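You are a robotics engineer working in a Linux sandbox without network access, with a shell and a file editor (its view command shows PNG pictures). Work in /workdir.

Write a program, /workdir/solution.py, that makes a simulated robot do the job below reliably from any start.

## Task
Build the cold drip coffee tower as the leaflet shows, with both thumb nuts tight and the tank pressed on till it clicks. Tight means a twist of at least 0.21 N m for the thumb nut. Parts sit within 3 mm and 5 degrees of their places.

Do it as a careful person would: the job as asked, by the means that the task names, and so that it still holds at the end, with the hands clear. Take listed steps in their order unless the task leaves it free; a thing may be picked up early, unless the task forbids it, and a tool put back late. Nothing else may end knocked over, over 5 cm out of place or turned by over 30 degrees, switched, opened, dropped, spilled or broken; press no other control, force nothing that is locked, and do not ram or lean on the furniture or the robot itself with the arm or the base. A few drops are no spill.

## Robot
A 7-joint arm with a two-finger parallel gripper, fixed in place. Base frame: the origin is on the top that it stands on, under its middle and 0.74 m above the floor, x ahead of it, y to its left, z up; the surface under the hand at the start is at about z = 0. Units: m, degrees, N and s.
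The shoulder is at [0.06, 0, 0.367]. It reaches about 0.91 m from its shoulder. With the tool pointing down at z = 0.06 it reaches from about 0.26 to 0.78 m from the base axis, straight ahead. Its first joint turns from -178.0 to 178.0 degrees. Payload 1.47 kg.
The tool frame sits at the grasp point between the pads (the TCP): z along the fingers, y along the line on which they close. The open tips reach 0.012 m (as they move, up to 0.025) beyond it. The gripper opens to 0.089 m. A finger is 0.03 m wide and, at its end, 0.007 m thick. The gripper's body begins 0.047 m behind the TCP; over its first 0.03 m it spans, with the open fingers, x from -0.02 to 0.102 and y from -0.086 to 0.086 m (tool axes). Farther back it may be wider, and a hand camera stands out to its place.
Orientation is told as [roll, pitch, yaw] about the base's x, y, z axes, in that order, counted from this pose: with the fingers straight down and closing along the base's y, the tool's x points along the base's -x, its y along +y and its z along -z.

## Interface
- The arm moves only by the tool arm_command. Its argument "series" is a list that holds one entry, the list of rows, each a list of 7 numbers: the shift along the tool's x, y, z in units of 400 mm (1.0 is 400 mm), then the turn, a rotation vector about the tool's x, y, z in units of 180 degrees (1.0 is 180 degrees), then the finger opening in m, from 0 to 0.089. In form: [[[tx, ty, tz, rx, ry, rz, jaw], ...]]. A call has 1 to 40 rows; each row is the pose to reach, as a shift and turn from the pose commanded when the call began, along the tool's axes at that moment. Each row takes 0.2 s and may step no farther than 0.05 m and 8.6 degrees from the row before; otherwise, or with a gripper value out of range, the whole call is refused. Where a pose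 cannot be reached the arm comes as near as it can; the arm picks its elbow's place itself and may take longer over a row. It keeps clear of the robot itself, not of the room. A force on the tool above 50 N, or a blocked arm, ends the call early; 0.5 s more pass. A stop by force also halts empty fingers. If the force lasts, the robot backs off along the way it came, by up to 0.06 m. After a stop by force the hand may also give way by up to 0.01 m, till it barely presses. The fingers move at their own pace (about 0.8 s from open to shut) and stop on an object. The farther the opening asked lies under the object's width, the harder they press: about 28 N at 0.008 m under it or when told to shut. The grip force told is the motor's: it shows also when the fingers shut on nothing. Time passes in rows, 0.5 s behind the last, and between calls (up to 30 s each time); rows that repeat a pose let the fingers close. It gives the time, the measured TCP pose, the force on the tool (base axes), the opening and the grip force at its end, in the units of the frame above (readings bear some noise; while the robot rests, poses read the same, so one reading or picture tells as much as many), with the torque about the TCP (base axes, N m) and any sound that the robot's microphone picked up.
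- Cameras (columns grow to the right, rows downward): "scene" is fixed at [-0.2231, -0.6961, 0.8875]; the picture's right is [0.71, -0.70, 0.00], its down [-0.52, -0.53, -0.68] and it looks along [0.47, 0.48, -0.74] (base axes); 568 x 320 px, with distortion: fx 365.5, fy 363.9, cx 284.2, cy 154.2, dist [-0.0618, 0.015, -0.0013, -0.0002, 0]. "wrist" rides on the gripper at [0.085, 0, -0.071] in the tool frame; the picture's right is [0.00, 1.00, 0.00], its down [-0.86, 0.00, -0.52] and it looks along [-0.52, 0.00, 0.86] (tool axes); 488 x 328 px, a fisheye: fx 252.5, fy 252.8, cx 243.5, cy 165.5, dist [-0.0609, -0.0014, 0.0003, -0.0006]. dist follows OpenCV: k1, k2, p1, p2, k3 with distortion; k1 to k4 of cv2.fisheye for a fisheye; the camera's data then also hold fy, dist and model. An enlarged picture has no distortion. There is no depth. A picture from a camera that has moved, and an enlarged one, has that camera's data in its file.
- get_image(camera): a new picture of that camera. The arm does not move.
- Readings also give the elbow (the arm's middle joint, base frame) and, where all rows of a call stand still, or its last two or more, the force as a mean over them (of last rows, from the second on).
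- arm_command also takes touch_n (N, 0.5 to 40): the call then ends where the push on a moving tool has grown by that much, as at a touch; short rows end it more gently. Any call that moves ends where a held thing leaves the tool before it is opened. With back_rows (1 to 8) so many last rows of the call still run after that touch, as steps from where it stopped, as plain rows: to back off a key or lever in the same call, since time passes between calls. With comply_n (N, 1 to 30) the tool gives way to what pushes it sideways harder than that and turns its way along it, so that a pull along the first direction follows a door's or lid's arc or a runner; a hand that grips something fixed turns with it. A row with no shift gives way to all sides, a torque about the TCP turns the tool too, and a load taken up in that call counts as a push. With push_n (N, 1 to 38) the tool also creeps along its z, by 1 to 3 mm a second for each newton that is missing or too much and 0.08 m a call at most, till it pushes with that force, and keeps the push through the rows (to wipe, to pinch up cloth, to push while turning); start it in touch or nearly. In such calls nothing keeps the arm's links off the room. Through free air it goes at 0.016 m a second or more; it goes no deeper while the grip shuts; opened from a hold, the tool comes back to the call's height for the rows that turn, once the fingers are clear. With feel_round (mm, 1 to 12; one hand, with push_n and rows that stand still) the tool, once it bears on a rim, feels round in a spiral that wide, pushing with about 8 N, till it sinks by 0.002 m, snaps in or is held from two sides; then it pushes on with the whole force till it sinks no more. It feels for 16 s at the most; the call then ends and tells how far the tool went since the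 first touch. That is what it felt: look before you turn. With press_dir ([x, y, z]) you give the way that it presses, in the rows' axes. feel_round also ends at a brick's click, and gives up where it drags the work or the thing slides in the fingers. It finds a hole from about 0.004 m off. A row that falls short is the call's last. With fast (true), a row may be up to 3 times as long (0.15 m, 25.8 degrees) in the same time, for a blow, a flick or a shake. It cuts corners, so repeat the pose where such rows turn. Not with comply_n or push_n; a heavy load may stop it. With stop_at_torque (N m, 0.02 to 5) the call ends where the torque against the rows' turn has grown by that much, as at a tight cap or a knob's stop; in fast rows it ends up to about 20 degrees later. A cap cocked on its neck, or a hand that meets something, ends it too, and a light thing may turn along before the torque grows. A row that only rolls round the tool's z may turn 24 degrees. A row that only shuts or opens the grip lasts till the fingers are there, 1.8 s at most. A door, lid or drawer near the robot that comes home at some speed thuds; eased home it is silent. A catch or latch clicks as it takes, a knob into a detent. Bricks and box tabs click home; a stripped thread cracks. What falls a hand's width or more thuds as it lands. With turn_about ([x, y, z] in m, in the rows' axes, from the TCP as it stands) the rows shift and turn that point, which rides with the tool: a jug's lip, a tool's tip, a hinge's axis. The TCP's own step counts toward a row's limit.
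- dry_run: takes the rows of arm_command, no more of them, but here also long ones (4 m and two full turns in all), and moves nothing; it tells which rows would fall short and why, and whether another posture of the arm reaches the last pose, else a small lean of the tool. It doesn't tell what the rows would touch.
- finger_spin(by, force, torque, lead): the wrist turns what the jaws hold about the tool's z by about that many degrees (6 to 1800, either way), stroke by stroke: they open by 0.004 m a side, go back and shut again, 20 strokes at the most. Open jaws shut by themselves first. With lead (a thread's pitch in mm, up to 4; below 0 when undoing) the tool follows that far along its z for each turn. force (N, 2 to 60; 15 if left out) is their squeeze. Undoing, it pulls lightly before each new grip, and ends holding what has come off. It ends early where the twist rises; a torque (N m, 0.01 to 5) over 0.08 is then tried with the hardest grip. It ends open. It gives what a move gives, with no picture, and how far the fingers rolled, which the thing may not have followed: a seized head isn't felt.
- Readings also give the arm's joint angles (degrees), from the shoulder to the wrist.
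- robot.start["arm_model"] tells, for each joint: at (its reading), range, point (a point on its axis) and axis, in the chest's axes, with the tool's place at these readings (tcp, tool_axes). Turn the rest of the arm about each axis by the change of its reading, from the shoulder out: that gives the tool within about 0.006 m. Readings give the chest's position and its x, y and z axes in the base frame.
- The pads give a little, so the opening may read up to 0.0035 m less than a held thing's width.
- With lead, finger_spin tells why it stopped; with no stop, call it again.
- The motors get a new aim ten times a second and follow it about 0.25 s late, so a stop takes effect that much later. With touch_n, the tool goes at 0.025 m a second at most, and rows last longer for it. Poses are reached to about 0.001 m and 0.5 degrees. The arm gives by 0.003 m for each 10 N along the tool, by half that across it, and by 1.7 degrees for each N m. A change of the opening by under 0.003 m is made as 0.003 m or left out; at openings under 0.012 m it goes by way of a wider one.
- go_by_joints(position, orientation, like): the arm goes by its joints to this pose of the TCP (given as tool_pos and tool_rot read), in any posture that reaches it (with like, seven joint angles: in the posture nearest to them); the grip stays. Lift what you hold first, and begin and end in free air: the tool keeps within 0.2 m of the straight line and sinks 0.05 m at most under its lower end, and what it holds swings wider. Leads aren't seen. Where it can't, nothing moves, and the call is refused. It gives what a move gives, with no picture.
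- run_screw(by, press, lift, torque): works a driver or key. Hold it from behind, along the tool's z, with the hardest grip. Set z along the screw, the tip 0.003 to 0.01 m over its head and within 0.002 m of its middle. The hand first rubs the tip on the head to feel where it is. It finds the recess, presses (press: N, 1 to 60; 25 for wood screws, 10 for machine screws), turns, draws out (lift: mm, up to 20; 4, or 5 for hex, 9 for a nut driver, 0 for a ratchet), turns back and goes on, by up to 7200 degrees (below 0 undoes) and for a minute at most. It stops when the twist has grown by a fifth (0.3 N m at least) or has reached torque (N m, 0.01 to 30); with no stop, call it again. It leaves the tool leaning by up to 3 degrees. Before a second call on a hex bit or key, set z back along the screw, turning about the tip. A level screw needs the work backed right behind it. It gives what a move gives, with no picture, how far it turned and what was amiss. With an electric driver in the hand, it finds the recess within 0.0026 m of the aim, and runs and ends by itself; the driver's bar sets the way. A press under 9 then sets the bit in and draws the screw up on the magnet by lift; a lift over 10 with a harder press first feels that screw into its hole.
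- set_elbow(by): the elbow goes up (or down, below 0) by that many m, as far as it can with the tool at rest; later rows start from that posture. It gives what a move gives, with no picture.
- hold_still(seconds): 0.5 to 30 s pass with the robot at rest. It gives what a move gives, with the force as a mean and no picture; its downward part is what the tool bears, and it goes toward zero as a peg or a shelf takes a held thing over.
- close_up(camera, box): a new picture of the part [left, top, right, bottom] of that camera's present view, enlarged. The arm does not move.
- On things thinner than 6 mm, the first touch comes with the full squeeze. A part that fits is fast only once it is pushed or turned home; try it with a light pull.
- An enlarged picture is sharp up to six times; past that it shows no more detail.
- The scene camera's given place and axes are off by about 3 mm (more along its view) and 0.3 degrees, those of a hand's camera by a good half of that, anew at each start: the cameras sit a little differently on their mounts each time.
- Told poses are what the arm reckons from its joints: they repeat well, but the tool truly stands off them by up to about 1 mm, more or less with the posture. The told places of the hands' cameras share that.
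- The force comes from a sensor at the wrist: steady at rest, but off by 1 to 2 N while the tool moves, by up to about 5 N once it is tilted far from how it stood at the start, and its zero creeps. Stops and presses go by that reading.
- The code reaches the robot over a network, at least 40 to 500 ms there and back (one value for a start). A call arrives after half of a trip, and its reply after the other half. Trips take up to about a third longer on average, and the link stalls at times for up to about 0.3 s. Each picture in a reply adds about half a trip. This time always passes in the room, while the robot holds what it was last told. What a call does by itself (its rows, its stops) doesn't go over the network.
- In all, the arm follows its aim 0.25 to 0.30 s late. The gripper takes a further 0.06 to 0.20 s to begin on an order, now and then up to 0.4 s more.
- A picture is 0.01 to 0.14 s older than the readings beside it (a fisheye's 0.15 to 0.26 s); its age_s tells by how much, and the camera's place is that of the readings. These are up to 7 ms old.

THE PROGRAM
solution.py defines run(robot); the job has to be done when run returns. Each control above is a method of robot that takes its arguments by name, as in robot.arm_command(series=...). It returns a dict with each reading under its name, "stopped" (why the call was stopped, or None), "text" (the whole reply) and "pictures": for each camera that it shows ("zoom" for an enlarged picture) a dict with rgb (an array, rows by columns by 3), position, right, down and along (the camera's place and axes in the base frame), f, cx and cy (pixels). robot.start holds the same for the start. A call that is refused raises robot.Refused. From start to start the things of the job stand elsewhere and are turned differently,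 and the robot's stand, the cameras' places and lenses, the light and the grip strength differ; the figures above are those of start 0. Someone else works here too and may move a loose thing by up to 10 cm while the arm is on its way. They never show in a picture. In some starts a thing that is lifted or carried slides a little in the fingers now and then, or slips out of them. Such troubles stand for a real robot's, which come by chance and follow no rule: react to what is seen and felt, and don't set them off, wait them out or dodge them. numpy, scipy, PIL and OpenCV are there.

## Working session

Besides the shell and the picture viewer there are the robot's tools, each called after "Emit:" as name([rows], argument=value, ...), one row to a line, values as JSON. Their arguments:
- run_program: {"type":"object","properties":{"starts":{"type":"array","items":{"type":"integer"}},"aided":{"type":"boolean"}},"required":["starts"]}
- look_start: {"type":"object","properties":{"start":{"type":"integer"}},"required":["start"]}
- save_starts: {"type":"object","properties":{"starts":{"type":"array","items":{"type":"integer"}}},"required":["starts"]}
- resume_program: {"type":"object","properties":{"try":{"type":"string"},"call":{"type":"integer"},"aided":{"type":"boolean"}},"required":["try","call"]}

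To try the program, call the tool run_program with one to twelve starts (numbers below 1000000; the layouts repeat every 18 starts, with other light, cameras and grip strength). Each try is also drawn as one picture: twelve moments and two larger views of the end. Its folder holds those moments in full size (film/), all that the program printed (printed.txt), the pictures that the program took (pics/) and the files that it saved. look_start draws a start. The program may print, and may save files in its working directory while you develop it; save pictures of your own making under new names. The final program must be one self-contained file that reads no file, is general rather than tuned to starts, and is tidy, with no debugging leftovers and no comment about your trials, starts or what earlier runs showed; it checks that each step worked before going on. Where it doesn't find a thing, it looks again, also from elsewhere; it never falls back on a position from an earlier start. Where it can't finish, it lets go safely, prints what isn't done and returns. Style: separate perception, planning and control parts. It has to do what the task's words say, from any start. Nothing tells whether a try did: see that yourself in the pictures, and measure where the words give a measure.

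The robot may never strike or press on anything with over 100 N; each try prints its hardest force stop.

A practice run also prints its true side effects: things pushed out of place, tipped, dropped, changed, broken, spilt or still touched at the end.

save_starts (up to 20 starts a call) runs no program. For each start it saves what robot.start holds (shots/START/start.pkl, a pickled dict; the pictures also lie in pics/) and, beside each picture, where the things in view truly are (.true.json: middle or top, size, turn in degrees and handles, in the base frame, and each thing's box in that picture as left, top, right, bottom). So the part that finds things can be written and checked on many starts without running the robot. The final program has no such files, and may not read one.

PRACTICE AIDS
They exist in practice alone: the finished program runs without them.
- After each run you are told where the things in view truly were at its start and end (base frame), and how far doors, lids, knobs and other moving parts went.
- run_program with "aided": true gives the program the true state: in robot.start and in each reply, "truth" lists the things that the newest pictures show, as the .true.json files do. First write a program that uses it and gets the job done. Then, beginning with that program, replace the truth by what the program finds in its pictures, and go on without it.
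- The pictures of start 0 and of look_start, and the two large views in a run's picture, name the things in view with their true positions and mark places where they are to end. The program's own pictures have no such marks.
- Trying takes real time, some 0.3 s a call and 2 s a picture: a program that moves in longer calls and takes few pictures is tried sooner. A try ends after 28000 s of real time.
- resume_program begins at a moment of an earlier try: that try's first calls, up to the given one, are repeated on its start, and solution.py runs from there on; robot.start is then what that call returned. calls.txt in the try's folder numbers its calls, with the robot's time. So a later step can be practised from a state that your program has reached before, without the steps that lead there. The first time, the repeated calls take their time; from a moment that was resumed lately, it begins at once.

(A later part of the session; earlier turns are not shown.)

```bash
cd /workdir; cat src/32_fit.py; cat src/90_build.py
```

```text
# ======================================================================================
# Perception: fitting a part's model to the edges in pictures
# ======================================================================================

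# How far a thing is likely to be from where it is expected: along three axes (m) and about them (degrees).
SHIFTED = (0.003, 0.003, 0.0007, 0, 0, 2.5)
OFFSET = (0.002, 0.002, 0.0007, 0, 0, 0.6)
PROPPED = (0.003, 0.003, 0.001, 5, 5, 5)
GRIPPED = (0.001, 0.001, 0, 0, 0, 1.5)
HELD = (0.0008, 0.0008, 0, 0, 0, 0)
TURNED = (0.0012, 0.0012, 0, 0, 0, 4)
SLID = (0.005, 0.0002, 0.005, 0, 5, 0)
SEATED = (0.0012, 0.0012, 0.0008, 0, 0, 0.6)
LEANING = (0.001, 0.001, 0.001, 2, 2, 0)
LOOSENED = (0.002, 0.002, 0.004, 0, 0, 0)
TIPPED = (0.003, 0.003, 0.004, 5, 5, 4)


@dataclass
class Edges:
    """Points on a thing's edges in one view. Normals lie square to the line of sight and point outward."""
    points: np.ndarray
    tangents: np.ndarray
    normals: np.ndarray
    materials: np.ndarray
    outer: np.ndarray


def visible_edges(thing, view, screens=()):
    """The edges of thing that neither it, nor the robot, nor the screening solids hide."""
    solids = thing.solids
    bodies = [s.grown(-0.0003, 0.0002) for s in solids]
    found = []
    for k, solid in enumerate(solids + [mark.moved(thing.at) for mark in thing.kind.marks]):
        points, tangents, outer = solid.edges(view.eye, thing.kind.edge_step)
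        seen, outer = view.inside(points), outer & (solid.material != "rim")
        for body in bodies[:k] + bodies[k + 1:]:
            entry = body.entry(view.eye, points)
            if body.material != "glass":
                seen &= entry > (0.994 if solid.material == "rim" else 1.0)
            if body.material == solid.material:
                outer &= np.isinf(entry)
        normals = unit(np.cross(tangents, points - view.eye))
        normals *= np.sign(((points - solid.at[:3, 3]) * normals).sum(1, keepdims=True) + 1e-12)
        found.append([column[seen] for column in (points, tangents, normals, np.full(len(points), solid.material), outer)])
    columns = [np.concatenate(column) for column in zip(*found)]
    seen = np.ones(len(columns[0]), bool)
    for screen in [s.grown(0.0008, 0.0008) for s in view.hand + view.load + STAND] + list(screens):
        if screen.material != "glass":
            seen &= screen.entry(view.eye, columns[0]) > 1
    return Edges(*(column[seen] for column in columns))


def colour_response(view, edges, offsets):
    """Along each outline point's normal: how well the part's material ends there."""
    span = max(2, int(round(0.006 / (offsets[1] - offsets[0]))))
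    wider = np.linspace(-1, 1, len(offsets) + 2 * span) * (offsets[-1] + span * (offsets[1] - offsets[0]))
    pixels = view.project(edges.points[:, None] + edges.normals[:, None] * wider[:, None])
    like, used = np.zeros(pixels.shape[:2], np.float32), np.zeros(len(pixels), bool)
    for material in set(edges.materials[edges.outer]) & set(view.materials):
        rows = edges.outer & (edges.materials == material)
        like[rows], used[rows] = view.sample(view.materials[material], pixels[rows]), True
    step = np.r_[np.ones(span), 0, -np.ones(span)] / span
    return ndimage.correlate1d(like, step, axis=1)[:, span:-span].clip(0), used


def edge_response(view, edges, offsets):
    """Along each point's normal: how clearly an edge runs there."""
    distance = np.linalg.norm(edges.points - view.eye, axis=1).mean()
    blur = max(offsets[1] - offsets[0], distance / view.focal[0])
    across = edges.points[:, None] + edges.normals[:, None] * offsets[:, None]
    levels = sum(view.sample(view.levels, view.project(across + edges.tangents[:, None] * blur * k))
                 for k in (-1.5, -0.5, 0.5, 1.5)) / 4
    sigma = blur / (offsets[1] - offsets[0])
    slope = ndimage.gaussian_filter1d(levels, sigma, axis=1, order=1, mode="nearest") * sigma * 2.5
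    strength = np.linalg.norm(slope + 0.8 * (slope - slope.mean(2, keepdims=True)), axis=2)
    crest = strength / (ndimage.maximum_filter1d(strength, 2 * int(2 * sigma + 0.5) + 1, axis=1) + 1e-6)
    noise = 3.5 * view.grain * np.linalg.norm(np.exp(-np.maximum(levels, 1.8)), axis=2)
    return strength ** 2 / (strength ** 2 + noise ** 2 + 0.07 ** 2) * crest ** 4, np.ones(len(strength), bool)


def climb(responses, offsets, rates, slack):
    """The small motion that brings the edges onto the best responses, and the mean response there.

    Rates tell how each point moves along its normal with each freedom; slack is how far each is likely to go."""
    reach, rows, rates = offsets[-1], np.arange(len(rates)), rates * slack
    spacing = offsets[1] - offsets[0]

    def worth(motions, blur):
        smooth = np.pad(ndimage.gaussian_filter1d(responses, blur, axis=1), ((0, 0), (1, 1)))
        columns = np.rint((motions @ rates.T + reach) / spacing).astype(int).clip(-1, len(offsets)) + 1
        return smooth[rows, columns].mean(1) * np.exp(-0.02 * (motions ** 2).sum(1))

    spread = np.minimum(1.2, 0.7 * reach / (np.abs(rates).max(0) + 1e-9))
    trials = np.random.default_rng(0).normal(size=(500, len(slack))) * spread * np.linspace(0, 1, 500)[:, None] ** 0.5
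    motions = trials[np.argsort(-worth(trials, 2.5))[:5]]
    for motion in motions:
        for window in np.array([4, 3, 3, 2, 2, 1.5, 1.5, 1.2]) * spacing:
            near = responses * np.exp(-0.5 * ((offsets - (rates @ motion)[:, None]) / window) ** 2)
            peak = near.max(1)
            weights = peak ** 2 / window ** 2 / 4
            wanted = near ** 2 @ offsets / ((near ** 2).sum(1) + 1e-12)
            motion[:] = np.linalg.solve(rates.T * weights @ rates + np.eye(len(slack)), rates.T @ (weights * wanted))
    scores = worth(motions, 0.8)
    return motions[scores.argmax()] * slack, scores.max()


def nudged(T, frame, motion):
    """T after a small motion (shift, then rotation vector) along and about the axes of frame."""
    return frame @ pose(motion[:3], Rotation.from_rotvec(motion[3:]).as_matrix()) @ inverse(frame) @ T


def edge_rates(edges, frame):
    arms = np.cross(edges.points - frame[:3, 3], edges.normals)
    return np.hstack([edges.normals @ frame[:3, :3], arms @ frame[:3, :3]])


def fit(thing, views, slack, reaches, respond=edge_response, screens=(), frame=None):
    """The thing moved to where it matches the views best, and how well it matches (0 to 1).

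    Slack (three in m, three in degrees) counts along the axes of frame: by default the base's, at the thing."""
    slack = np.array(slack) * (1, 1, 1, *np.radians([1, 1, 1])) + 1e-7
    score = 0.0
    for reach in reaches:
        offsets, about = np.linspace(-reach, reach, 41), pose(thing.middle) if frame is None else frame
        responses, rates = [], []
        for view in views:
            edges = visible_edges(thing, view, screens)
            if len(edges.points) > 5:
                response, used = respond(view, edges, offsets)
                responses.append(response[used])
                rates.append(edge_rates(edges, about)[used])
        if sum(map(len, rates)) < 12:
            return thing, 0.0
        motion, score = climb(np.vstack(responses), offsets, np.vstack(rates), slack)
        thing = Thing(thing.kind, nudged(thing.at, about, motion))
    return thing, score


def calibrate(base, looks):
    """The wrist camera's mounting error and the base's pose, from looks (lists of views) from several sides."""
    error, likely = np.eye(4), np.r_[[0.0017] * 3, [0.003] * 3, 0.01, 0.01, 0.0007, 0.001, 0.001, 0.05]
    total = np.zeros(12)
    for reaches, slack in (((0.007, 0.003), 0.003), ((0.002, 0.001), 0.001), ((0.001,), 0.0005)):
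        rates, wanted = [], []
        for views in looks:
            views = [view.mount(error) for view in views]
            seen, score = fit(base, views, (slack,) * 3 + (150 * slack,) * 3, reaches)
            for view in views:
                edges = visible_edges(base, view)
                weights = score / (0.0003 + 0.001 * np.linalg.norm(edges.points - view.eye, axis=1))
                rates.append(np.hstack([-edge_rates(edges, view.at), edge_rates(edges, base.at)]) * weights[:, None])
                moved = apply(seen.at @ inverse(base.at), edges.points) - edges.points
                wanted.append((moved * edges.normals).sum(1) * weights)
        rates, wanted = np.vstack(rates), np.concatenate(wanted)
        step = least_squares(lambda p: np.r_[rates @ p - wanted, (total + p) / likely], np.zeros(12),
                             loss="soft_l1", x_scale=likely).x
        total += step
        error, base = nudged(error, error, step[:6]), Thing(base.kind, nudged(base.at, base.at, step[6:]))
    return error, Thing(base.kind, pose(base.at[:3, 3], turn(Z, bearing(base.at[:3, 0]))))


def colour_share(thing, views, screens=()):
    """How well the colours of thing end at its outline (0 to 1)."""
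    shares = [np.zeros(1)]
    for view in views:
        edges = visible_edges(thing, view, screens)
        if len(edges.points) > 5:
            response, used = colour_response(view, edges, np.linspace(-0.001, 0.001, 5))
            shares.append(response[used, 2])
    return np.concatenate(shares).mean()


def local_fit(thing, views, slack, screens=(), frame=None):
    """The thing fitted to the views, and how well they bear it out; None and 0 if they don't.

    It is tried where it is expected, and where edges or colours farther off draw it."""
    views, reach = [view for view in views if view is not None], 3.5 * max(slack[:3])
    starts = [thing] + [fit(thing, views, slack, (reach, reach / 2.5), respond, screens, frame)[0]
                        for respond in (edge_response, colour_response) if reach > 0.004]
    fine = np.minimum(slack, (0.0012, 0.0012, 0.0012, 2, 2, 2))
    fits = [fit(start, views, fine, (0.0025, 0.001), edge_response, screens, frame)[0] for start in starts]
    shares = [evidence(seen, views, screens)[0] for seen in fits]
    worths = [(share + 0.5 * colour_share(seen, views, screens)) * (share > convincing(thing.kind) - 0.05)
              for seen, share in zip(fits, shares)]
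    return (fits[int(np.argmax(worths))], max(worths)) if max(worths) > 0 else (None, 0.0)


def convincing(kind):
    """The share of its edges that a part shows at least, where it truly is."""
    return 0.47 if kind.clear else 0.7


def borne_out(thing, views, screens=()):
    return evidence(thing, views, screens)[0] > convincing(thing.kind) - 0.05


def evidence(thing, views, screens=()):
    """How well the views show the edges of thing (0 to 1), and the mean length of these edges."""
    found = [(view, visible_edges(thing, view, screens)) for view in views]
    responses = [edge_response(view, edges, np.linspace(-0.002, 0.002, 41))[0][:, 16:25].max(1)
                 for view, edges in found if len(edges.points) > 5]
    if not responses:
        return 0.0, 0.0
    return np.concatenate(responses).mean(), sum(map(len, responses)) * thing.kind.edge_step / len(views)


# ======================================================================================
# Control: the job
# ======================================================================================

class Builder:
    """Carries out the leaflet's steps, and gets over what goes wrong in them."""

    def __init__(self, robot):
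        self.world = World()
        self.planner = Planner(Kinematics(robot.start), self.world)
        self.arm = Arm(robot, self.planner)
        self.camera = Camera(robot, self.arm)
        self.scout = Scout(self.arm, self.camera, self.planner)
        self.hand = Hand(self.arm, self.camera, self.planner)
        self.fitter = Fitter(self.hand)

    def _finish(self, step, seat, level):
        """Fastens a part that the open fingers stand round, level over its seat, and leaves it."""
        if step.kind is NUT:
            seat = self.fitter.tighten(seat, level)
        if not self.fitter.leave(step, seat):
            raise Astray(f"the {step.kind.name} is not on its seat", seat[:3, 3])

    def _attempt(self, step):
        """Makes the next move toward the step's end."""
        if not self.world.loose_of(step.kind):
            self.scout.search(step.kind, self.world.base.middle)
        if not self.world.loose_of(step.kind):
            raise Trouble(f"the {step.kind.name} is not to be found")
        parts = self.world.loose_of(step.kind)
        try:
            move = self.planner.move(parts, step.seat(self.world.mate(step)))
        except Trouble as trouble:
            self.planner.forget()
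            raise Astray(trouble, parts[0].middle) from None
        if move.drag is not None:
            self.hand.drag(move)
            return self.scout.search(move.thing.kind, move.thing.middle + move.drag)
        self.hand.take(move)
        if move.spot is not None:
            self.hand.set_down(move.spot)
            if move.spot[2, 3] > 0.001:
                self.scout.search(move.thing.kind, move.spot[:3, 3])
        elif self.hand.sits_badly():
            raise Trouble(f"the {step.kind.name} has slid in the fingers")
        else:
            self._finish(step, self.fitter.build_in(step), step.proud)

    def _look_at_seat(self, step):
        """Looks from two sides for a part that was lost over its seat, and tells whether it is there.

        One that sits right is entered as built; a nut on its rod is tightened; one that sits badly is entered as loose."""
        seat = step.seat(self.world.mate(step))
        part = Thing(step.kind, shifted(seat, Z * step.proud / 2))
        views = self.scout.views_round(part)
        if step.kind not in (NUT, TANK) and self.fitter.sits_right(step, seat, views):
            return True
        seen, _ = local_fit(part, views, LOOSENED if step.x else TIPPED, self.world.standing())
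        if seen is not None and step.kind is NUT:
            self.fitter.reach_nut(seen)
            self._finish(step, seat, (seen.at - seat)[2, 3])
        elif seen is not None:
            self.world.loose.append(seen)
        return seen is not None

    def _recover(self, step, trouble):
        """Gets the hand free and the world right again."""
        around = getattr(trouble, "around", None)
        self.arm.rest()
        if self.hand.hold is not None and not self.hand.holds():
            around = self.hand.let_go(self.hand.hold.width + 0.01).middle
        self.hand.empty()
        seat = step.seat(self.world.mate(step))
        over_seat = around is not None and np.linalg.norm((around - seat[:3, 3])[:2]) < 0.05
        if isinstance(trouble, TowerShifted) or over_seat:
            self.scout.find_tower()
        if around is not None and not (over_seat and self._look_at_seat(step)):
            self.scout.search(step.kind, around)

    def do(self, step):
        done, troubles = len(self.world.built) + 1, []
        self.planner.forget()
        for _ in range(30):
            try:
                if troubles:
                    self._recover(step, troubles.pop())
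                if len(self.world.built) < done:
                    self._attempt(step)
            except Trouble as trouble:
                print(f"Trying again: {trouble}.")
                troubles.append(trouble)
            if len(self.world.built) == done:
                return
            if self.scout.vain_searches > 6:
                break
        raise Trouble(f"the {step.kind.name} could not be built in")


def run(robot):
    builder = None
    try:
        builder = Builder(robot)
        builder.scout.explore()
        for step in STEPS:
            builder.do(step)
        print("The tower is built.")
    except (Trouble, robot.Refused) as trouble:
        left = STEPS[len(builder.world.built) if builder else 0:]
        print(f"Stopped: {trouble}. Not built in: {', '.join(step.kind.name for step in left)}.")
    if builder:
        with suppress(Trouble, robot.Refused):
            builder.hand.empty()
```

```bash
cd /workdir; cat src/85_fitter.py; cat dev/env.py; ls runs/037_start180 | head -80
```

```text
# ======================================================================================
# Control: building parts in
# ======================================================================================

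# Small steps aside, along the tool's x and y, at which a part that meets a rim is tried.
PROBES = sorted((0.0012 * (a * X + b * heading(60)) for a in range(-2, 3) for b in range(-2, 3) if abs(a + b) < 3),
                key=lambda aside: np.linalg.norm(aside * (1, 1.25, 0) + 0.0001 * X))


class Fitter:
    """Brings the part in the hand onto its seat, fastens it, and looks whether it sits right."""
    TIGHT, PITCH, STROKE = 0.3, 1.25, 140

    def __init__(self, hand):
        self.hand, self.arm, self.camera, self.planner, self.world = hand, hand.arm, hand.camera, hand.planner, hand.world

    def _side_looks(self, spots):
        """Enlarged pictures of the spots (a point and a margin each) from both sides of the present pose."""
        hover, views = self.arm.aim, []
        aside = unit(hover[:3, 1] * (1, 1, 0)) * 0.04
        for look in [T for T in (shifted(hover, aside), shifted(hover, -aside))
                     if self.planner.can_shift(self.arm.joints, T, self.hand.points)] or [hover]:
            self.arm.go(look)
            views += [self.camera.zoom(point, margin, self.hand.part.solids) for point, margin in spots]
        return views

    def _sight_seat(self, step):
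        """The step's seat, as the camera shows it from here. The tower is moved as far as it is seen to have moved."""
        base, mate = self.world.base, self.world.mate(step)
        mouth = apply(step.seat(mate), Z * step.depth)
        if mate is base:
            tips = [(apply(base.at, (x, 0, ROD_TOP - 0.008)), 0.024) for x in (-ROD_X, ROD_X)]
            views = self._side_looks([(base.solids[0].skin(0.05), 0.015)] + tips)
            plate, _ = local_fit(base, views[::3], SHIFTED, self.world.standing(base))
            self.world.move_tower((plate or base).at)
            del views[::3]
            model, floor, slack = Thing(RODS, base.at), 0.172, OFFSET if plate else SHIFTED
        else:
            views = self._side_looks([(mouth, 0.04)])
            model, floor, slack = mate, mouth[2] - 0.03, SHIFTED
        screens = [box((-2, 2), (-2, 2), (-1, floor))] + [s for t in self.world.built if t is not mate for s in t.solids]
        seen, _ = local_fit(model, views, slack, screens)
        if seen is None:
            raise TowerShifted(f"the {mate.kind.name} is not where it was")
        self.world.move_tower(seen.at @ inverse(model.at) @ base.at)
        seat = step.seat(Thing(mate.kind, seen.at))
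        if step.x:
            rod = Thing(ROD, seen.at @ pose(X * step.x))
            seat = shifted(seat, (local_fit(rod, views, SEATED, screens)[0] or rod).middle - rod.middle)
        return seat

    def _enter(self, step, tool):
        """Tries a round part at its mouth and a little beside it, and tells whether it has gone in."""
        rest, mouth, rim = tool[2, 3] + step.proud, tool[2, 3] + step.depth, -np.inf
        probed, inside = (mouth - 0.006, mouth - 0.004) if step.deep else (rest - 0.004, rest + 0.0022)
        for count, aside in enumerate(PROBES):
            if count:
                rim = max(rim, self.arm.at[2, 3])
                self.arm.rise(max(rim + 0.003, mouth + 0.003))
                self.arm.go(shifted(tool, turn(Z, bearing(tool[:3, 1]) - 90) @ aside + Z * (self.arm.aim - tool)[2, 3]))
            for touch in (4, 8):
                self.hand.lower(probed, slowly=mouth + 0.006 - probed, touch=touch)
                if self.arm.at[2, 3] < max(inside, rim - 0.0038) or not self.hand.holds():
                    return True
        return False

    def _feel_past(self, narrow, probes, force, moment):
        """Lowers a shelf bit by bit past the level narrow, giving way to what pushes or turns it, and tells whether it got by.

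        Force and moment are those of the free hand. Where the shelf just bears on something, it tries the next probe."""
        sidesteps = list(np.diff(probes, axis=0))
        for _ in range(70):
            level, middle = self.arm.at[2, 3], pose(self.hand.part.middle)
            push = self.arm.force - force
            twist = (self.arm.moment - moment + np.cross((self.arm.at - middle)[:3, 3], push))[2]
            aside = unit(push * (1, 1, 0)) * 0.0005 * (np.hypot(*push[:2]) > 0.9)
            askew = np.sign(twist) * 0.3 * (abs(twist) > 0.035)
            if push[2] > 0.55 or self.arm.stopped:
                if not sidesteps:
                    break
                self.arm.rise(level + 0.003)
                aside = aside if aside.any() or askew else sidesteps.pop(0)
            elif level < narrow - 0.006:
                return True
            drop = np.clip(level - narrow - 0.002, 0.0015, 0.005)
            self.arm.line(middle @ pose(aside - Z * drop, turn(Z, askew)) @ inverse(middle) @ self.arm.aim, 0.0015, touch_n=8)
        return False

    def _thread(self, step, tool):
        """Brings a shelf over the rods' tips and past the ends of their threads, and tells whether it got there.

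        An end that bears on a rod tips the shelf in the fingers till it is wedged, so it is looked at behind both narrows."""
        mouth = tool[2, 3] + step.depth
        self.hand.lower(mouth + 0.005, slowly=0.0)
        self.arm.rest()
        free, hold = (self.arm.force, self.arm.moment), self.hand.hold
        for narrow, spread in ((mouth, 1.0), (mouth - THREAD, 0.5)):
            if not self._feel_past(narrow, np.array(PROBES) * spread, *free):
                return False
            self.hand.check()
            if gap(self.hand.hold.tool, hold.tool)[1] > 3:
                return False
        return True

    def _insert(self, step, tool):
        """Lowers the part till it rests on its seat, where the tool is at the pose tool, and tells whether it got there."""
        if not (self._enter if step.kind.round else self._thread)(step, tool):
            return False
        rest = tool[2, 3] + step.proud
        for touch in (6, 10) if step.deep else ():
            if self.arm.at[2, 3] > rest + 0.0015 and self.hand.holds():
                self.hand.lower(rest - 0.005, slowly=0.013, touch=touch)
        return not step.deep or self.arm.at[2, 3] < rest + 0.005

    def _press(self, clicks):
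        """Presses the tank on, ever harder, till more than that many clicks have been heard; tells whether they have."""
        for force in (12, 24, 32, 38, 38):
            if self.arm.clicks == clicks and self.hand.holds():
                self.arm.push_down(force)
        return self.arm.clicks > clicks

    def _draw_off(self, jaw, free):
        """Takes a part that has not reached its seat off again. One that would lift the tower is let go of instead."""
        start = self.arm.aim
        self.arm.rise(start[2, 3] + 0.006)
        if self.arm.force[2] < free[2] - 7:
            self.arm.line(start)
            part = self.hand.let_go(jaw)
            raise Astray(f"the {part.kind.name} is stuck on the tower", part.middle)
        self.hand.withdraw()

    def build_in(self, step):
        """Brings the part in the hand to its seat, and lets go of it there."""
        seat = step.seat(self.world.mate(step))
        way = self.hand.way_to(seat, TOWER_TOP)
        clicks = self.arm.clicks
        for _ in range(2):
            self.arm.travel(way.joints, self.hand.points)
            sighted = self._sight_seat(step)
            self.hand.check()
            if self.hand.sits_badly():
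                raise Trouble(f"the {step.kind.name} has slid in the fingers")
            tool = sighted @ inverse(seat) @ way.at @ self.hand.hold.tool
            self.arm.go(shifted(tool, Z * (way.poses[0] - way.poses[-1])[2, 3]))
            self.hand.free_level, free = self.arm.aim[2, 3], self.arm.force
            if self._insert(step, tool) and (step.kind is not TANK or self._press(clicks)):
                break
            self._draw_off(way.jaw, free)
        else:
            raise Trouble(f"the {step.kind.name} does not go onto its seat")
        hover = self.hand.free_level
        self.hand.let_go(way.jaw)
        self.hand.free_level = max(hover, self.hand.free_level)
        return sighted

    def _nut_grip(self, nut, rise=0.0):
        """The tool's pose at the start of a stroke."""
        axes = tool_axes(bearing(nut.middle - SHOULDER) + 180 + self.STROKE / 2)
        return pose(nut.at[:3, 3] + Z * (NUT.fitting[0].tool[2, 3] + rise), axes)

    def reach_nut(self, nut):
        """Brings the open fingers from elsewhere round a nut that sits on its rod."""
        jaw = NUT.fitting[0].width + 0.018
        joints = self.planner.posture(self._nut_grip(nut, 0.08), hand_points(jaw)[::3])
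        if joints is None:
            raise Trouble("the hand cannot get at the thumb nut")
        self.arm.set_jaw(jaw)
        self.arm.travel(joints, hand_points(jaw)[::3])
        self.hand.free_level = self.arm.aim[2, 3]
        self.hand.lower(self._nut_grip(nut)[2, 3], slowly=0.02)

    def tighten(self, seat, level):
        """Turns the nut that sits level over seat till it is tight. Each stroke is set on it by sight."""
        nut = Thing(NUT, shifted(seat, Z * level))
        for _ in range(30):
            views = [self.hand.look(nut)]
            self.arm.go(self._nut_grip(nut))
            views.append(self.hand.look(nut))
            seen, _ = local_fit(nut, views, SEATED)
            seen = seen or local_fit(nut, views, LOOSENED)[0]
            if seen is None:
                raise Astray("the thumb nut is not on its rod", nut.middle)
            if gap(self._nut_grip(seen), self.arm.aim)[0] > 0.0006:
                self.arm.go(self._nut_grip(seen))
            if self.arm.spin(self.STROKE, self.TIGHT, self.PITCH) and seen.at[2, 3] < seat[2, 3] + 0.0025:
                return shifted(seat, (seen.at - seat)[:3, 3] * (1, 1, 0))
            nut = Thing(NUT, shifted(seen.at, -Z * 0.001 * self.PITCH * self.STROKE / 360))
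        raise Trouble("the thumb nut does not get tight")

    def sits_right(self, step, seat, views):
        """Whether the views show the part on its seat; if so it is entered as built."""
        part = Thing(step.kind, seat)
        may_tip = step.kind.round and not step.x
        seen, worth = local_fit(part, views, LEANING if may_tip else SEATED, self.world.standing())
        tipped, gain = local_fit(part, views, TIPPED, self.world.standing()) if may_tip else (None, 0.0)
        seen = tipped if gain > worth + 0.08 else seen
        if seen is None:
            return False
        off = seen.middle - part.middle
        if np.hypot(*off[:2]) > (0.0045 if step.x else 0.003) or abs(off[2]) > 0.0025 or seen.tilt > 3.5:
            return False
        self.world.built.append(Thing(step.kind, shifted(seat, off * (1, 1, 0))))
        return True

    def leave(self, step, seat):
        """Takes the open hand up and away, and tells whether the part is seen on its seat on the way."""
        part = Thing(step.kind, seat)
        self.arm.rise(self.arm.aim[2, 3] + 0.02)
        views = [self.hand.look(part)]
        self.hand.withdraw()
        return self.sits_right(step, seat, views + [self.hand.look(part)])
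import sys,glob,pickle,os; sys.path.insert(0,'/workdir/dev')
from mont import mont
from cam0 import start,loadpic
for _f in sorted(glob.glob('/workdir/src/*.py')): exec(compile(open(_f).read(),_f,'exec'))
np.set_printoptions(precision=4,suppress=True,linewidth=170)
def plane(v,o,eu,ev,ur,vr,S,grid=None,lab=2):
    U,V=np.meshgrid(np.arange(ur[0],ur[1],1/S),np.arange(vr[0],vr[1],1/S))
    im=v.sample(v.rgb[...,::-1].copy(),v.project(np.array(o)+U[...,None]*np.array(eu)+V[...,None]*np.array(ev)))
    im=(255*(im/255.)**0.75).astype('u1')
    if grid:
        for t in np.arange(np.ceil(ur[0]/grid)*grid,ur[1]-1/S,grid):
            x=int(round((t-ur[0])*S)); im[::5,x]=(0,0,255) if abs(t)>1e-6 else (0,255,0)
            if round(t/grid)%lab==0: cv2.putText(im,'%d'%round(t*1000),(x-8,im.shape[0]-4),0,0.35,(0,255,255),1)
        for t in np.arange(np.ceil(vr[0]/grid)*grid,vr[1]-1/S,grid):
            y=int(round((t-vr[0])*S)); im[y,::5]=(0,0,255) if abs(t)>1e-6 else (0,255,0)
            if round(t/grid)%lab==0: cv2.putText(im,'%d'%round(-t*1000),(0,y+3),0,0.35,(0,255,255),1)
    return im
exec(open('/workdir/dev/truthworld.py').read())
def overlay(v,things,scale=1,screens=()):
    im=(255*(v.rgb[...,::-1]/255.)**0.65).astype('u1').copy()
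    if scale!=1: im=cv2.resize(im,None,fx=scale,fy=scale,interpolation=cv2.INTER_CUBIC)
    for th,col in things:
        e=visible_edges(th,v,screens)
        for u in (v.project(e.points)+0.5)*scale-0.5: cv2.circle(im,tuple(np.int32(np.round(u*16))),12,col,-1,cv2.LINE_AA,4)
    return im
KINDS={k.name:k for k in NAMES.values()}
exec(open('/workdir/dev/hook.py').read().split('def _wrap')[0]); exec('def _hs'+open('/workdir/dev/hook.py').read().split('def _hs')[1].split('\n')[0])
def unview(d):
    v=View.__new__(View); v.free=None; v.__dict__.update(d); v.rgb=cv2.imdecode(d['jpg'],1); v.load=[Solid(*s) for s in d['load']]; return v
def TH(t): return Thing(_KINDS[t[0]],t[1])
def dump(run,tag): return pickle.load(open(glob.glob(f'/workdir/runs/{run}*/{tag}*.pkl')[0],'rb'))
def topview(w,c=(0.25,0),half=0.55,S=400,extra=(),title=''):
    im=np.full((S,S,3),255,'u1'); k=S/2/half
    px=lambda p:np.int32(np.c_[S/2-(p[:,1]-c[1])*k,S/2-(p[:,0]-c[0])*k])
    for ss,col in [([w.table],(250,225,200)),(STAND[:1]+STAND[2:]+POLE[:1],(90,90,90)),(w.fixtures,(200,200,200)),(w.board_solids(),(130,190,230)),(w.base.solids[:1],(60,90,140)),(w.base.solids[1:],(0,0,0))]+[(t.solids,(0,160,0) if t.kind.clear else (0,0,200)) for t in w.loose]:
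        for s in ss: cv2.fillConvexPoly(im,cv2.convexHull(px(s.skin(0.01 if max(s.half)<0.1 else 0.1))),col)
    for t in w.loose: cv2.putText(im,t.kind.name.split()[-1][:3] if 'sleeve' not in t.kind.name else t.kind.name[:2],tuple(px(t.middle[None])[0]+(4,-4)),0,0.35,(0,0,0),1)
    for P,col in extra:
        for u in px(P): cv2.circle(im,tuple(u),0,col,-1)
    cv2.putText(im,title,(3,14),0,0.5,(0,0,255),1); return im
calls.txt
d001_guess.pkl
d002_identify.pkl
d003_identify.pkl
d004_identify.pkl
d005_identify.pkl
d006_identify.pkl
d007_identify.pkl
d008_identify.pkl
d009_identify.pkl
d010_identify.pkl
d011_identify.pkl
d012_identify.pkl
d013_identify.pkl
d014_identify.pkl
d015_identify.pkl
d016_identify.pkl
d017_identify.pkl
d018_sight.pkl
d019_sight.pkl
d020_tipped.pkl
d021_tipped.pkl
d022_fit_held.pkl
d023_tipped.pkl
d024_tipped.pkl
d025_fit_held.pkl
d026_sight_seat.pkl
d027_sight_seat.pkl
d028_sight_seat.pkl
d029_fit_held.pkl
d030_tipped.pkl
d031_tipped.pkl
d032_fit_held.pkl
d033_sits_right.pkl
d034_sight.pkl
d035_sight.pkl
d036_tipped.pkl
d037_tipped.pkl
d038_fit_held.pkl
d039_tipped.pkl
d040_tipped.pkl
d041_fit_held.pkl
d042_sight_seat.pkl
d043_sight_seat.pkl
d044_sight_seat.pkl
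d045_fit_held.pkl
d046_tipped.pkl
d047_tipped.pkl
d048_fit_held.pkl
d049_sits_right.pkl
d050_sight.pkl
d051_sight.pkl
d052_sight.pkl
d053_guess.pkl
d054_identify.pkl
d055_sight.pkl
d056_sight.pkl
d057_gripped.pkl
d058_tipped.pkl
d059_tipped.pkl
d060_fit_held.pkl
d061_tipped.pkl
d062_tipped.pkl
d063_fit_held.pkl
d064_sight_seat.pkl
d065_sight_seat.pkl
d066_fit_held.pkl
d067_tipped.pkl
d068_tipped.pkl
d069_fit_held.pkl
d070_sits_right.pkl
d071_sits_right.pkl
d072_sight.pkl
d073_sight.pkl
d074_gripped.pkl
d075_fit_slid.pkl
d076_fit_held.pkl
d077_fit_slid.pkl
d078_fit_held.pkl
d079_fit_held.pkl
```

```bash
cd /workdir; grep -n -v "^ *$" runs/037_start180/log.txt | sed -n 1,400p | cut -c1-220 | grep -n -i -E "cup|drop|Trying|filter" | head -70; ls runs/037_start180/*.pkl | sed -n 78,140p | xargs -n1 basename | tr '\n' ' '
```

```text
1:1:# DROPS {5: 4, 8: 4, 4: 3}
61:61:# guess 9.2s 16 False wide-hole shelf [262.1, 42.1, 24.9] t0.0 y83.9; small-hole shelf [172.8, 51.2, 25.0] t0.0 y83.2; tank [360.1, -490.4, 27.7] t90.0 y160.3; lid [107.4, -379.4, 15.0] t0.0 y-0.0; grounds cup [307.3,
74:74:# d005 identify 1.5s [307.0, -650.0, 33.0] grounds cup [306.6, -649.4, 32.4] t0.0 y-0.0 ev0.00
76:76:# d006 identify 1.2s [265.0, -514.0, 38.0] stem filter [264.5, -515.3, 38.5] t0.0 y-0.0 ev0.00
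d078_fit_held.pkl d079_fit_held.pkl d080_fit_slid.pkl d081_fit_held.pkl d082_guess.pkl d083_identify.pkl d084_sight.pkl d085_sight.pkl d086_gripped.pkl d087_fit_slid.pkl d088_fit_held.pkl d089_fit_slid.pkl d090_fit_held.pkl d091_sight_seat.pkl d092_sight_seat.pkl d093_fit_held.pkl d094_fit_slid.pkl d095_fit_held.pkl d096_fit_held.pkl d097_fit_slid.pkl d098_fit_held.pkl d099_fit_held.pkl d100_fit_slid.pkl d101_fit_held.pkl d102_sits_right.pkl d103_sight.pkl d104_sight.pkl d105_gripped.pkl d106_tipped.pkl d107_tipped.pkl d108_fit_held.pkl d109_tipped.pkl d110_tipped.pkl d111_fit_held.pkl d112_guess.pkl d113_identify.pkl d114_identify.pkl d115_guess.pkl d116_identify.pkl d117_guess.pkl d118_identify.pkl d119_identify.pkl d120_guess.pkl d121_identify.pkl d122_guess.pkl d123_identify.pkl d124_guess.pkl d125_identify.pkl d126_guess.pkl d127_identify.pkl d128_identify.pkl d129_identify.pkl d130_guess.pkl d131_identify.pkl d132_guess.pkl d133_identify.pkl d134_guess.pkl d135_identify.pkl d136_guess.pkl d137_identify.pkl d138_guess.pkl d139_identify.pkl d140_guess.pkl 
```

```bash
cd /workdir; sed -n 1,200p src/20_parts.py; cat dev/hook.py
```

```text
# ======================================================================================
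# Models: the parts. Each part's frame sits in the middle of its foot, with z up as built in.
# ======================================================================================

PLATE_TOP, ROD_X, ROD_TOP, THREAD = 0.022, 0.07, 0.243, 0.021


@dataclass(frozen=True, eq=False)
class Hold:
    """A way to hold a part: the part's width between the pads, and the tool's pose in the part's frame.

    Pads that meet the part askew mostly turn it flat against them as they shut; then the tool's pose becomes squared."""
    width: float
    tool: np.ndarray
    squared: np.ndarray = None

    @property
    def shut(self):
        return self if self.squared is None else Hold(self.width, self.squared)


def tip_hold(width, level, pitch=0.0):
    """The pads reach down to level; pitched, they hold near their low corner."""
    aside = 0.007 * np.clip(pitch / 20, -1, 1)
    rise = (0.0155 - abs(aside)) * abs(np.sin(np.radians(pitch)))
    axes = tool_axes(0, pitch)
    return Hold(width, pose(Z * (level + rise) - axes @ (-aside, 0, finger_reach(width)), axes))


def mid_hold(width, level, pitch):
    """The middle of the pads lies on the part's axis at level."""
    return Hold(width, pose(Z * level, tool_axes(0, pitch)))


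def rim_hold(width, radius, yaw=0.0, roll=0.0):
    """The pads hold a shelf's ring down to its underside, radius away from its middle."""
    pinch, reach = heading(yaw + 90) * radius + Z * 0.005, finger_reach(width) - 0.004 - 0.00015 * abs(roll)
    return Hold(width, *(pose(pinch - axes[:, 2] * reach, axes) for axes in (tool_axes(yaw, 0, roll), tool_axes(yaw))))


@dataclass(eq=False)
class Kind:
    """Fitting holds serve to build the part in, fetching holds only to bring it out of a tight place.
    At its waists (a width and a level each) it can be taken however it lies.

    Marks are rims that show in pictures but take up no room of their own. Deck is the level at which it carries parts."""
    name: str
    solids: list
    marks: list = ()
    fitting: list = ()
    waists: list = ()
    fetching: list = ()
    round: bool = True
    reversible: bool = False
    rolls: bool = False
    deck: float = 0.0

    @cached_property
    def height(self):
        return max(s.top for s in (*self.solids, *self.marks))

    @cached_property
    def radius(self):
        return max(np.hypot(*s.skin(0.05)[:, :2].T).max() for s in self.solids)

    @property
    def edge_step(self):
        return np.clip(max(max(s.half[:-1]) for s in self.solids) / 12, 0.0012, 0.008)

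    @property
    def clear(self):
        return any(s.material == "glass" for s in self.solids)

    @property
    def stout(self):
        return self.round and min(s.half[0] for s in self.solids) > 0.004

    @property
    def slender(self):
        return self.rolls or self.height > 4 * self.radius

    @cached_property
    def profile(self):
        """The corners of a round part's section, about its middle."""
        return np.array([(side * s.half[0], s.at[2, 3] + end * s.half[1] - self.height / 2)
                         for s in self.solids for side in (-1, 1) for end in (-1, 1)])

    @cached_property
    def stances(self):
        """The tilts at which it can rest on a level top; upright first."""
        tilts = [0]
        if self.round:
            hull = ConvexHull(self.profile)
            for (a, b), (out, up, offset) in zip(self.profile[hull.simplices], hull.equations):
                steady = a @ (b - a) < 0 < b @ (b - a) and np.linalg.norm(b - a) > 0.6 * -offset
                if steady and out > -0.01 and up > -0.99 and not (self.reversible and up > 0.99):
                    tilts.append(round(np.degrees(np.arctan2(abs(out), -up))))
        return tilts

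    def stages(self, tilt):
        """The tilts at which it may be let go on its way from that tilt to standing upright, the best first."""
        tilt = min(tilt, 180 - tilt) if self.reversible else tilt
        falls_upright = self.height < 1.1 * self.radius and tilt > 60
        return [0] + [35] * int(falls_upright) + sorted(stance for stance in self.stances[1:] if stance < tilt + 10)

    def resting(self, tilt):
        """Its pose at that tilt on a level top, with its middle over the origin."""
        if not tilt:
            return np.eye(4)
        axes = turn(Y, tilt)
        return pose(-Z * (self.profile @ axes[2, ::2]).min() - axes[:, 2] * self.height / 2, axes)


def stack(*steps):
    """Cylinders on top of each other, each given by its radius, the level of its top and its material."""
    levels = [0.0] + [step[1] for step in steps]
    return [cylinder(radius, levels[k:k + 2], material=material) for k, (radius, _, material) in enumerate(steps)]


def rims(radius, *levels, x=0.0):
    return [cylinder(radius, (level, level), x, material="rim") for level in levels]


def upright(width, level):
    return [tip_hold(width, level, pitch) for pitch in (0, -12, 12, -22, 22)]


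def shelf(name, bore, fitting, fetching=()):
    thick = (0, 0.01)
    solids = [box((-ROD_X, ROD_X), (-0.014, 0.014), thick, "walnut"), cylinder(0.029, thick, material="walnut")]
    return Kind(name, solids + [cylinder(0.014, thick, x, material="walnut") for x in (-ROD_X, ROD_X)],
                rims(bore, *thick) + rims(0.0046, *thick, x=-ROD_X) + rims(0.0046, *thick, x=ROD_X), fitting,
                fetching=fetching, round=False, reversible=True)


def sleeve(name, length, fitting):
    return Kind(name, stack((0.0104, length, "walnut")), rims(0.005, 0, length), fitting,
                [(0.021, length - 0.024), (0.021, length - 0.01)], reversible=True, rolls=True)


LEAFLET_FOOT = Kind("leaflet", [box((-0.21, 0.21), (-0.0965, 0.0965), (0, 0.002), "anything")], round=False)
LEAFLET = Kind("leaflet", [Solid(pose((0, -0.0215, 0.133), turn(X, -30)), (0.21, 0.001, 0.15))], round=False)
LEAFLET_PROP = [box((-0.21, 0.21), (-0.0965 + 0.577 * top, 0.097), (0, top)) for top in (0.01, 0.05, 0.11, 0.17)]
PEG_BOARD = Kind("peg board", [box((-0.125, 0.125), (-0.055, 0.055), (0, 0.01), "beech")], round=False, deck=0.01)
PEGS = [cylinder(0.004, (0.01, 0.026), x, 0.032) for x in (-0.105, -0.035, 0.035, 0.105)]
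RACK = Kind("shelf rest", [box((-0.09, 0.09), (-0.07, 0.07), (0, 0.008), "wood")]
            + [box((x - 0.004, x + 0.004), (-0.06, 0.06), (0.008, 0.02)) for x in (-0.056, 0.056)], round=False, deck=0.02)
BASE = Kind("base", [box((-0.1, 0.1), (-0.056, 0.056), (0.002, PLATE_TOP - 0.0015), "walnut")]
            + [cylinder(0.004, (PLATE_TOP, ROD_TOP - 0.0013), x) for x in (-ROD_X, ROD_X)],
            rims(0.0339, 0.0275) + rims(0.03, 0.0275) + rims(0.003, ROD_TOP, x=-ROD_X) + rims(0.003, ROD_TOP, x=ROD_X),
            round=False, deck=PLATE_TOP)
ROD = Kind("rod", [cylinder(0.004, (0.17, 0.2215)), cylinder(0.004, (0.2215, ROD_TOP - 0.0013), material="white")],
           rims(0.003, ROD_TOP))
RODS = Kind("rods", *([s.moved(pose(X * x)) for x in (-ROD_X, ROD_X) for s in group] for group in (ROD.solids, ROD.marks)),
            round=False)
LONG_SLEEVE = sleeve("long sleeve", 0.105, [mid_hold(0.021, 0.085, -45), mid_hold(0.021, 0.085, -55)])
SHORT_SLEEVE = sleeve("short sleeve", 0.075, [tip_hold(0.021, 0.052), mid_hold(0.021, 0.06, -45)])
WIDE_SHELF = shelf("wide-hole shelf", 0.0205, [rim_hold(0.0155, radius) for radius in (0.0213, -0.0213)],
                   [rim_hold(0.0155, radius, roll=roll)
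                    for roll in (8, -8, 15, -15, 22, -22, 30, -30) for radius in (0.0213, -0.0213)])
SMALL_SHELF = shelf("small-hole shelf", 0.0105, [rim_hold(0.058, 0, yaw) for yaw in (0, 15, -15)])
CARAFE = Kind("carafe", [cylinder(0.0262, (0, 0.0026), material="glass", sharp=()),
                         cylinder(0.0279, (0.0026, 0.045), material="glass", sharp=(-1,)),
                         cylinder(0.0232, (0.045, 0.0741), material="glass", sharp=(1,))],
              rims(0.0216, 0.0749) + rims(0.0256, 0.0036),
              upright(0.056, 0.03) + [mid_hold(0.056, 0.042, pitch) for pitch in (45, -45)], [(0.056, 0.04), (0.056, 0.02)])
CUP = Kind("grounds cup", stack((0.0193, 0.028, "amber"), (0.0254, 0.0395, "brass"), (0.0194, 0.066, "amber")),
           rims(0.0166, 0.066), upright(0.039, 0.041), [(0.051, 0.034)])
FILTER = Kind("stem filter", stack((0.0154, 0.003, "white"), (0.0024, 0.065, "white"), (0.0069, 0.075, "black")),
              rims(0.0057, 0.076), upright(0.014, 0.0645), [(0.014, 0.07), (0.031, 0.0015)])
COLLAR = Kind("collar", stack((0.012, 0.008, "black")), rims(0.0053, 0, 0.008),
              upright(0.024, 0.0015), [(0.024, 0.004)], reversible=True)
NUT = Kind("thumb nut", stack((0.0088, 0.005, "brass"), (0.0147, 0.015, "brass")), rims(0.005, 0, 0.015),
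           [tip_hold(0.03, 0.004)], [(0.03, 0.01)])
VALVE = Kind("drip valve", stack((0.0096, 0.02, "brass"), (0.0177, 0.031, "brass"), (0.0057, 0.039, "brass")),
             rims(0.0046, 0.04), upright(0.036, 0.0215), [(0.036, 0.0255)])
TANK = Kind("tank", stack((0.0198, 0.0115, "black"), (0.0278, 0.08, "glass")), rims(0.0065, 0, 0.0115) + rims(0.0248, 0.08),
            upright(0.056, 0.04)[:3], [(0.056, 0.05), (0.056, 0.025)], rolls=True)
LID = Kind("lid", stack((0.0247, 0.006, None), (0.029, 0.0107, "walnut"), (0.0089, 0.0275, "walnut")),
           rims(0.028, 0.012) + rims(0.007, 0.03), upright(0.018, 0.014), [(0.058, 0.0085)])
SOMETHING = Kind("something", stack((0.014, 0.01, "anything")))


@dataclass(eq=False)
class Step:
    """A step of the leaflet: a part goes onto its mate, at x along and level over the mate's foot.

    It meets the mate depth above its seat. A part that has to be fastened first comes to rest proud of its seat."""
    kind: Kind
    mate: Kind
    level: float
    depth: float
    x: float = 0.0
    proud: float = 0.0

    @property
    def deep(self):
        return self.depth > self.proud + 0.012


# ---------------- dev hook (never part of the final program) ----------------
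import time as _tm, pickle as _pk, traceback as _tb, os as _os, copy as _cp
np.set_printoptions(precision=4,suppress=True,linewidth=200)
_KINDS={k.name:k for k in PARTS+[BASE,ROD,RODS,PEG_BOARD,RACK,SOMETHING,LEAFLET,LEAFLET_FOOT]}
_R=None; _B=None; _N=[0]
def _t(th): return None if th is None else (th.kind.name,th.at.copy())
def _s(th): return 'None' if th is None else '%s %s t%.1f y%.1f'%(th.kind.name,np.round(th.middle*1000,1).tolist(),th.tilt,bearing(th.at[:3,0] if th.tilt<45 or th.tilt>135 else th.at[:3,2]))
def _v(v):
    d={k:x for k,x in v.__dict__.items() if k not in('levels','materials','hand','rgb','load')}; d['free']=None
    d['load']=[(s.at,s.half,s.material) for s in v.load]; d['jpg']=cv2.imencode('.png',v.rgb)[1]; return d
def _sol(ss): return [(s.at,tuple(s.half),s.material) for s in ss]
def _dump(tag,obj):
    _N[0]+=1; _pk.dump(obj,open('d%03d_%s.pkl'%(_N[0],tag),'wb')); return 'd%03d'%_N[0]
def _world(w): return dict(table=_sol([w.table]),unknown=w.unknown,fixtures=_sol(w.fixtures),boards=[_t(t) for t in w.boards],base=_t(w.base),loose=[_t(t) for t in w.loose],built=[_t(t) for t in w.built])
def _unworld(d,w=None):
    T=lambda t:None if t is None else Thing(_KINDS[t[0]],t[1])
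    w=w or World(None); w.table=Solid(*d['table'][0]); w.unknown=d['unknown']; w.fixtures=[Solid(*s) for s in d['fixtures']]
    w.boards=[T(t) for t in d['boards']]; w.base=T(d['base']); w.loose=[T(t) for t in d['loose']]; w.built=[T(t) for t in d['built']]; return w
def _wrap(cls,name,before=None,after=None):
    fn=getattr(cls,name)
    def g(self,*a,**k):
        if before: before(self,*a,**k)
        t0=_tm.process_time()
        try: r=fn(self,*a,**k)
        except Trouble as e: _R.note('!!',name,type(e).__name__,e); raise
        if after: after(self,r,_tm.process_time()-t0,*a,**k)
        return r
    setattr(cls,name,g)
def _hs(m): return str(m.thing.kind.fitting.index(m.hold)) if m.hold in m.thing.kind.fitting else 'F%.0f/%.0f'%(m.hold.width*1e3,angle_between(m.pick.poses[-1][:3,2],-Z))
def _truth(th):
    c=[t for t in _R.__dict__.get('truth',[]) if np.linalg.norm(np.array(t['centre'])-th.middle)<0.02]
    return ' TRUE %s'%[(t['name'],t['centre'],t['tilt']) for t in c] if c else ''
def _install():
    global local_fit
    lf=local_fit
    def local_fit(thing,views,slack,screens=(),frame=None):
        vs=[v for v in views if v is not None]; r,w=lf(thing,views,slack,screens,frame)
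        f=r or thing; ev=evidence(f,vs,screens)
        import sys; who=sys._getframe(1).f_code.co_name
        if who=='identify': return r,w
        if who=='<genexpr>': who='tipped'
        tag=_dump(who.strip('_'),dict(thing=_t(thing),fit=_t(f),views=[_v(v) for v in vs],slack=slack,frame=frame,screens=_sol(screens),tool=_B.arm.at))
        _R.note(tag,who,'w%.2f'%w if r else 'REJECT','ev%.2f len%.2f'%ev,'d',np.round((f.middle-thing.middle)*1000,1).tolist(),'%.1fdeg'%gap(f.at,thing.at)[1],_s(f),_truth(f))
        return r,w
    def state(b,step):
        _pk.dump(dict(world=_world(b.world),error=b.camera.error,tint=b.camera.tint,start=_START,jaw=b.arm.jaw,call=_R.n),open('state%02d.pkl'%len(b.world.built),'wb'))
        _R.note('=== STEP',len(b.world.built),step.kind.name,'call',_R.n)
    _wrap(Builder,'do',state)
    _wrap(Finder,'guess',None,lambda f,r,t,kinds,toppled=False:_R.note('guess %.1fs'%t,len(kinds),toppled,'; '.join(_s(x) for x in r),
        _dump('guess',dict(views=[_v(v) for v in f.views],world=_world(_B.world),found=[_t(x) for x in r],kinds=[k.name for k in kinds])) if len(r)<len(kinds) or kinds[0] is not BASE and kinds[0] in PARTS else ''))
    _wrap(Finder,'long_shots',None,lambda f,r,t,kinds:_R.note('long shots %.1fs'%t,'; '.join(_s(x) for x in r)))
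    fi=Finder.__init__
    def init(f,world,views,around,radius,ruled_out=()): fi(f,world,views,around,radius,ruled_out); f.args=(_world(world),around,radius)
    Finder.__init__=init
    _wrap(Finder,'identify',None,lambda f,r,t,kinds,g,le:_R.note(_dump('identify',dict(views=[_v(v) for v in f.views],guess=_t(g),args=f.args,found=[_t(x) for x in r])),'identify %.1fs'%t,np.round(f.args[1]*1000).tolist(),'; '.join(_s(x)+' ev%.2f'%evidence(x,f.views)[0] for x in r)))
    _wrap(Planner,'move',None,lambda p,m,t,*a:_R.note('move %.1fs'%t,_s(m.thing),'hold',_hs(m),'room %.1f'%(m.pick.room*1000),'spot',None if m.spot is None else _s(Thing(m.thing.kind,m.spot))))
    _wrap(Scout,'_calibrate',None,lambda s,r,t:_R.note('calib',s.camera.error[:3,3]*1000,Rotation.from_matrix(s.camera.error[:3,:3]).as_rotvec(degrees=True),_s(s.world.base)))
    _wrap(Hand,'check',None,lambda h,r,t:_R.note('in hand',np.round(inverse(h.hold.tool)[:3,3]*1000,1).tolist(),np.round(inverse(h.hold.tool)[:3,2],3).tolist()))
    _wrap(Fitter,'_insert',None,lambda b,r,t,step,tool:_R.note('insert',r,np.round((b.arm.at[:3,3]-tool[:3,3])*1000,1).tolist()))
    _wrap(Fitter,'_feel_past',None,lambda b,r,t,narrow,pr,f,m:_R.note('past',r,'%.1f'%((b.arm.at[2,3]-narrow)*1000),b.arm.force-f,b.arm.moment-m))
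    if _os.path.exists('/workdir/dev/EXP.py'): exec(open('/workdir/dev/EXP.py').read(),globals())
    _wrap(Builder,'_recover',lambda b,step,tr:_R.note('RECOVER',type(tr).__name__,tr))
    _wrap(Arm,'travel'); _wrap(Arm,'_swing')
    _wrap(Hand,'drag',lambda h,m:_R.note('DRAG',m.drag))
    if DROPS:
        import zlib; rng=np.random.default_rng(zlib.crc32(repr(_START['joint angles']).encode()+_START['pictures']['wrist']['rgb'].tobytes()))
        plan={int(k):int(rng.integers(1,7)) for k in [5,*rng.choice([0,1,3,4,6,7,8,9,10,11,12,13,15],DROPS-1,replace=False)]}; _R.note('DROPS',plan)
        def drop(arm,*a,**k):
            n=len(_B.world.built)
            if n in plan and _B.hand.holds() and _B.hand.kind is STEPS[n].kind and arm.at[2,3]>0.1:
                plan[n]-=1
                if plan[n]<=0:
                    del plan[n]; _R.note('FORCED DROP',_s(_B.hand.part)); j=arm.jaw; arm.set_jaw(j+0.03); arm.rest(); arm.set_jaw(j); raise Trouble('forced drop')
        _wrap(Arm,'_by_joints',None,drop); _wrap(Arm,'go',None,drop)
_run=run
def run(robot):
    global _R,_B,_START
    _R=_Log(robot); _START=robot.start; _install()
    init=Builder.__init__
    def binit(b,r):
        global _B,_START
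        _B=b
        if not RESUME: return init(b,r)
        d=_pk.load(open(RESUME,'rb')); now=r.start; _START=r.start=d['start']; init(b,r); b.arm._read(now if 'tool_pos' in now else robot.hold_still(seconds=0.5))
        _unworld(d['world'],b.world); b.camera.error,b.camera.tint,b.arm.jaw=d['error'],d['tint'],d['jaw']; b.scout.explore=lambda:None
        do=b.do; b.do=lambda step:do(step) if len(b.world.built)<=STEPS.index(step)<=LAST else None
    Builder.__init__=binit
    if not RESUME:
        do=Builder.do; Builder.do=lambda b,step:do(b,step) if STEPS.index(step)<=LAST else None
    try: _run(_R)
    except Exception: _R.note(_tb.format_exc()); print(_tb.format_exc()[-600:])
    _R.note('END'); _pk.dump(dict(world=_world(_B.world),start=_START,error=_B.camera.error,tint=_B.camera.tint,jaw=_B.arm.jaw),open('end.pkl','wb'))
```

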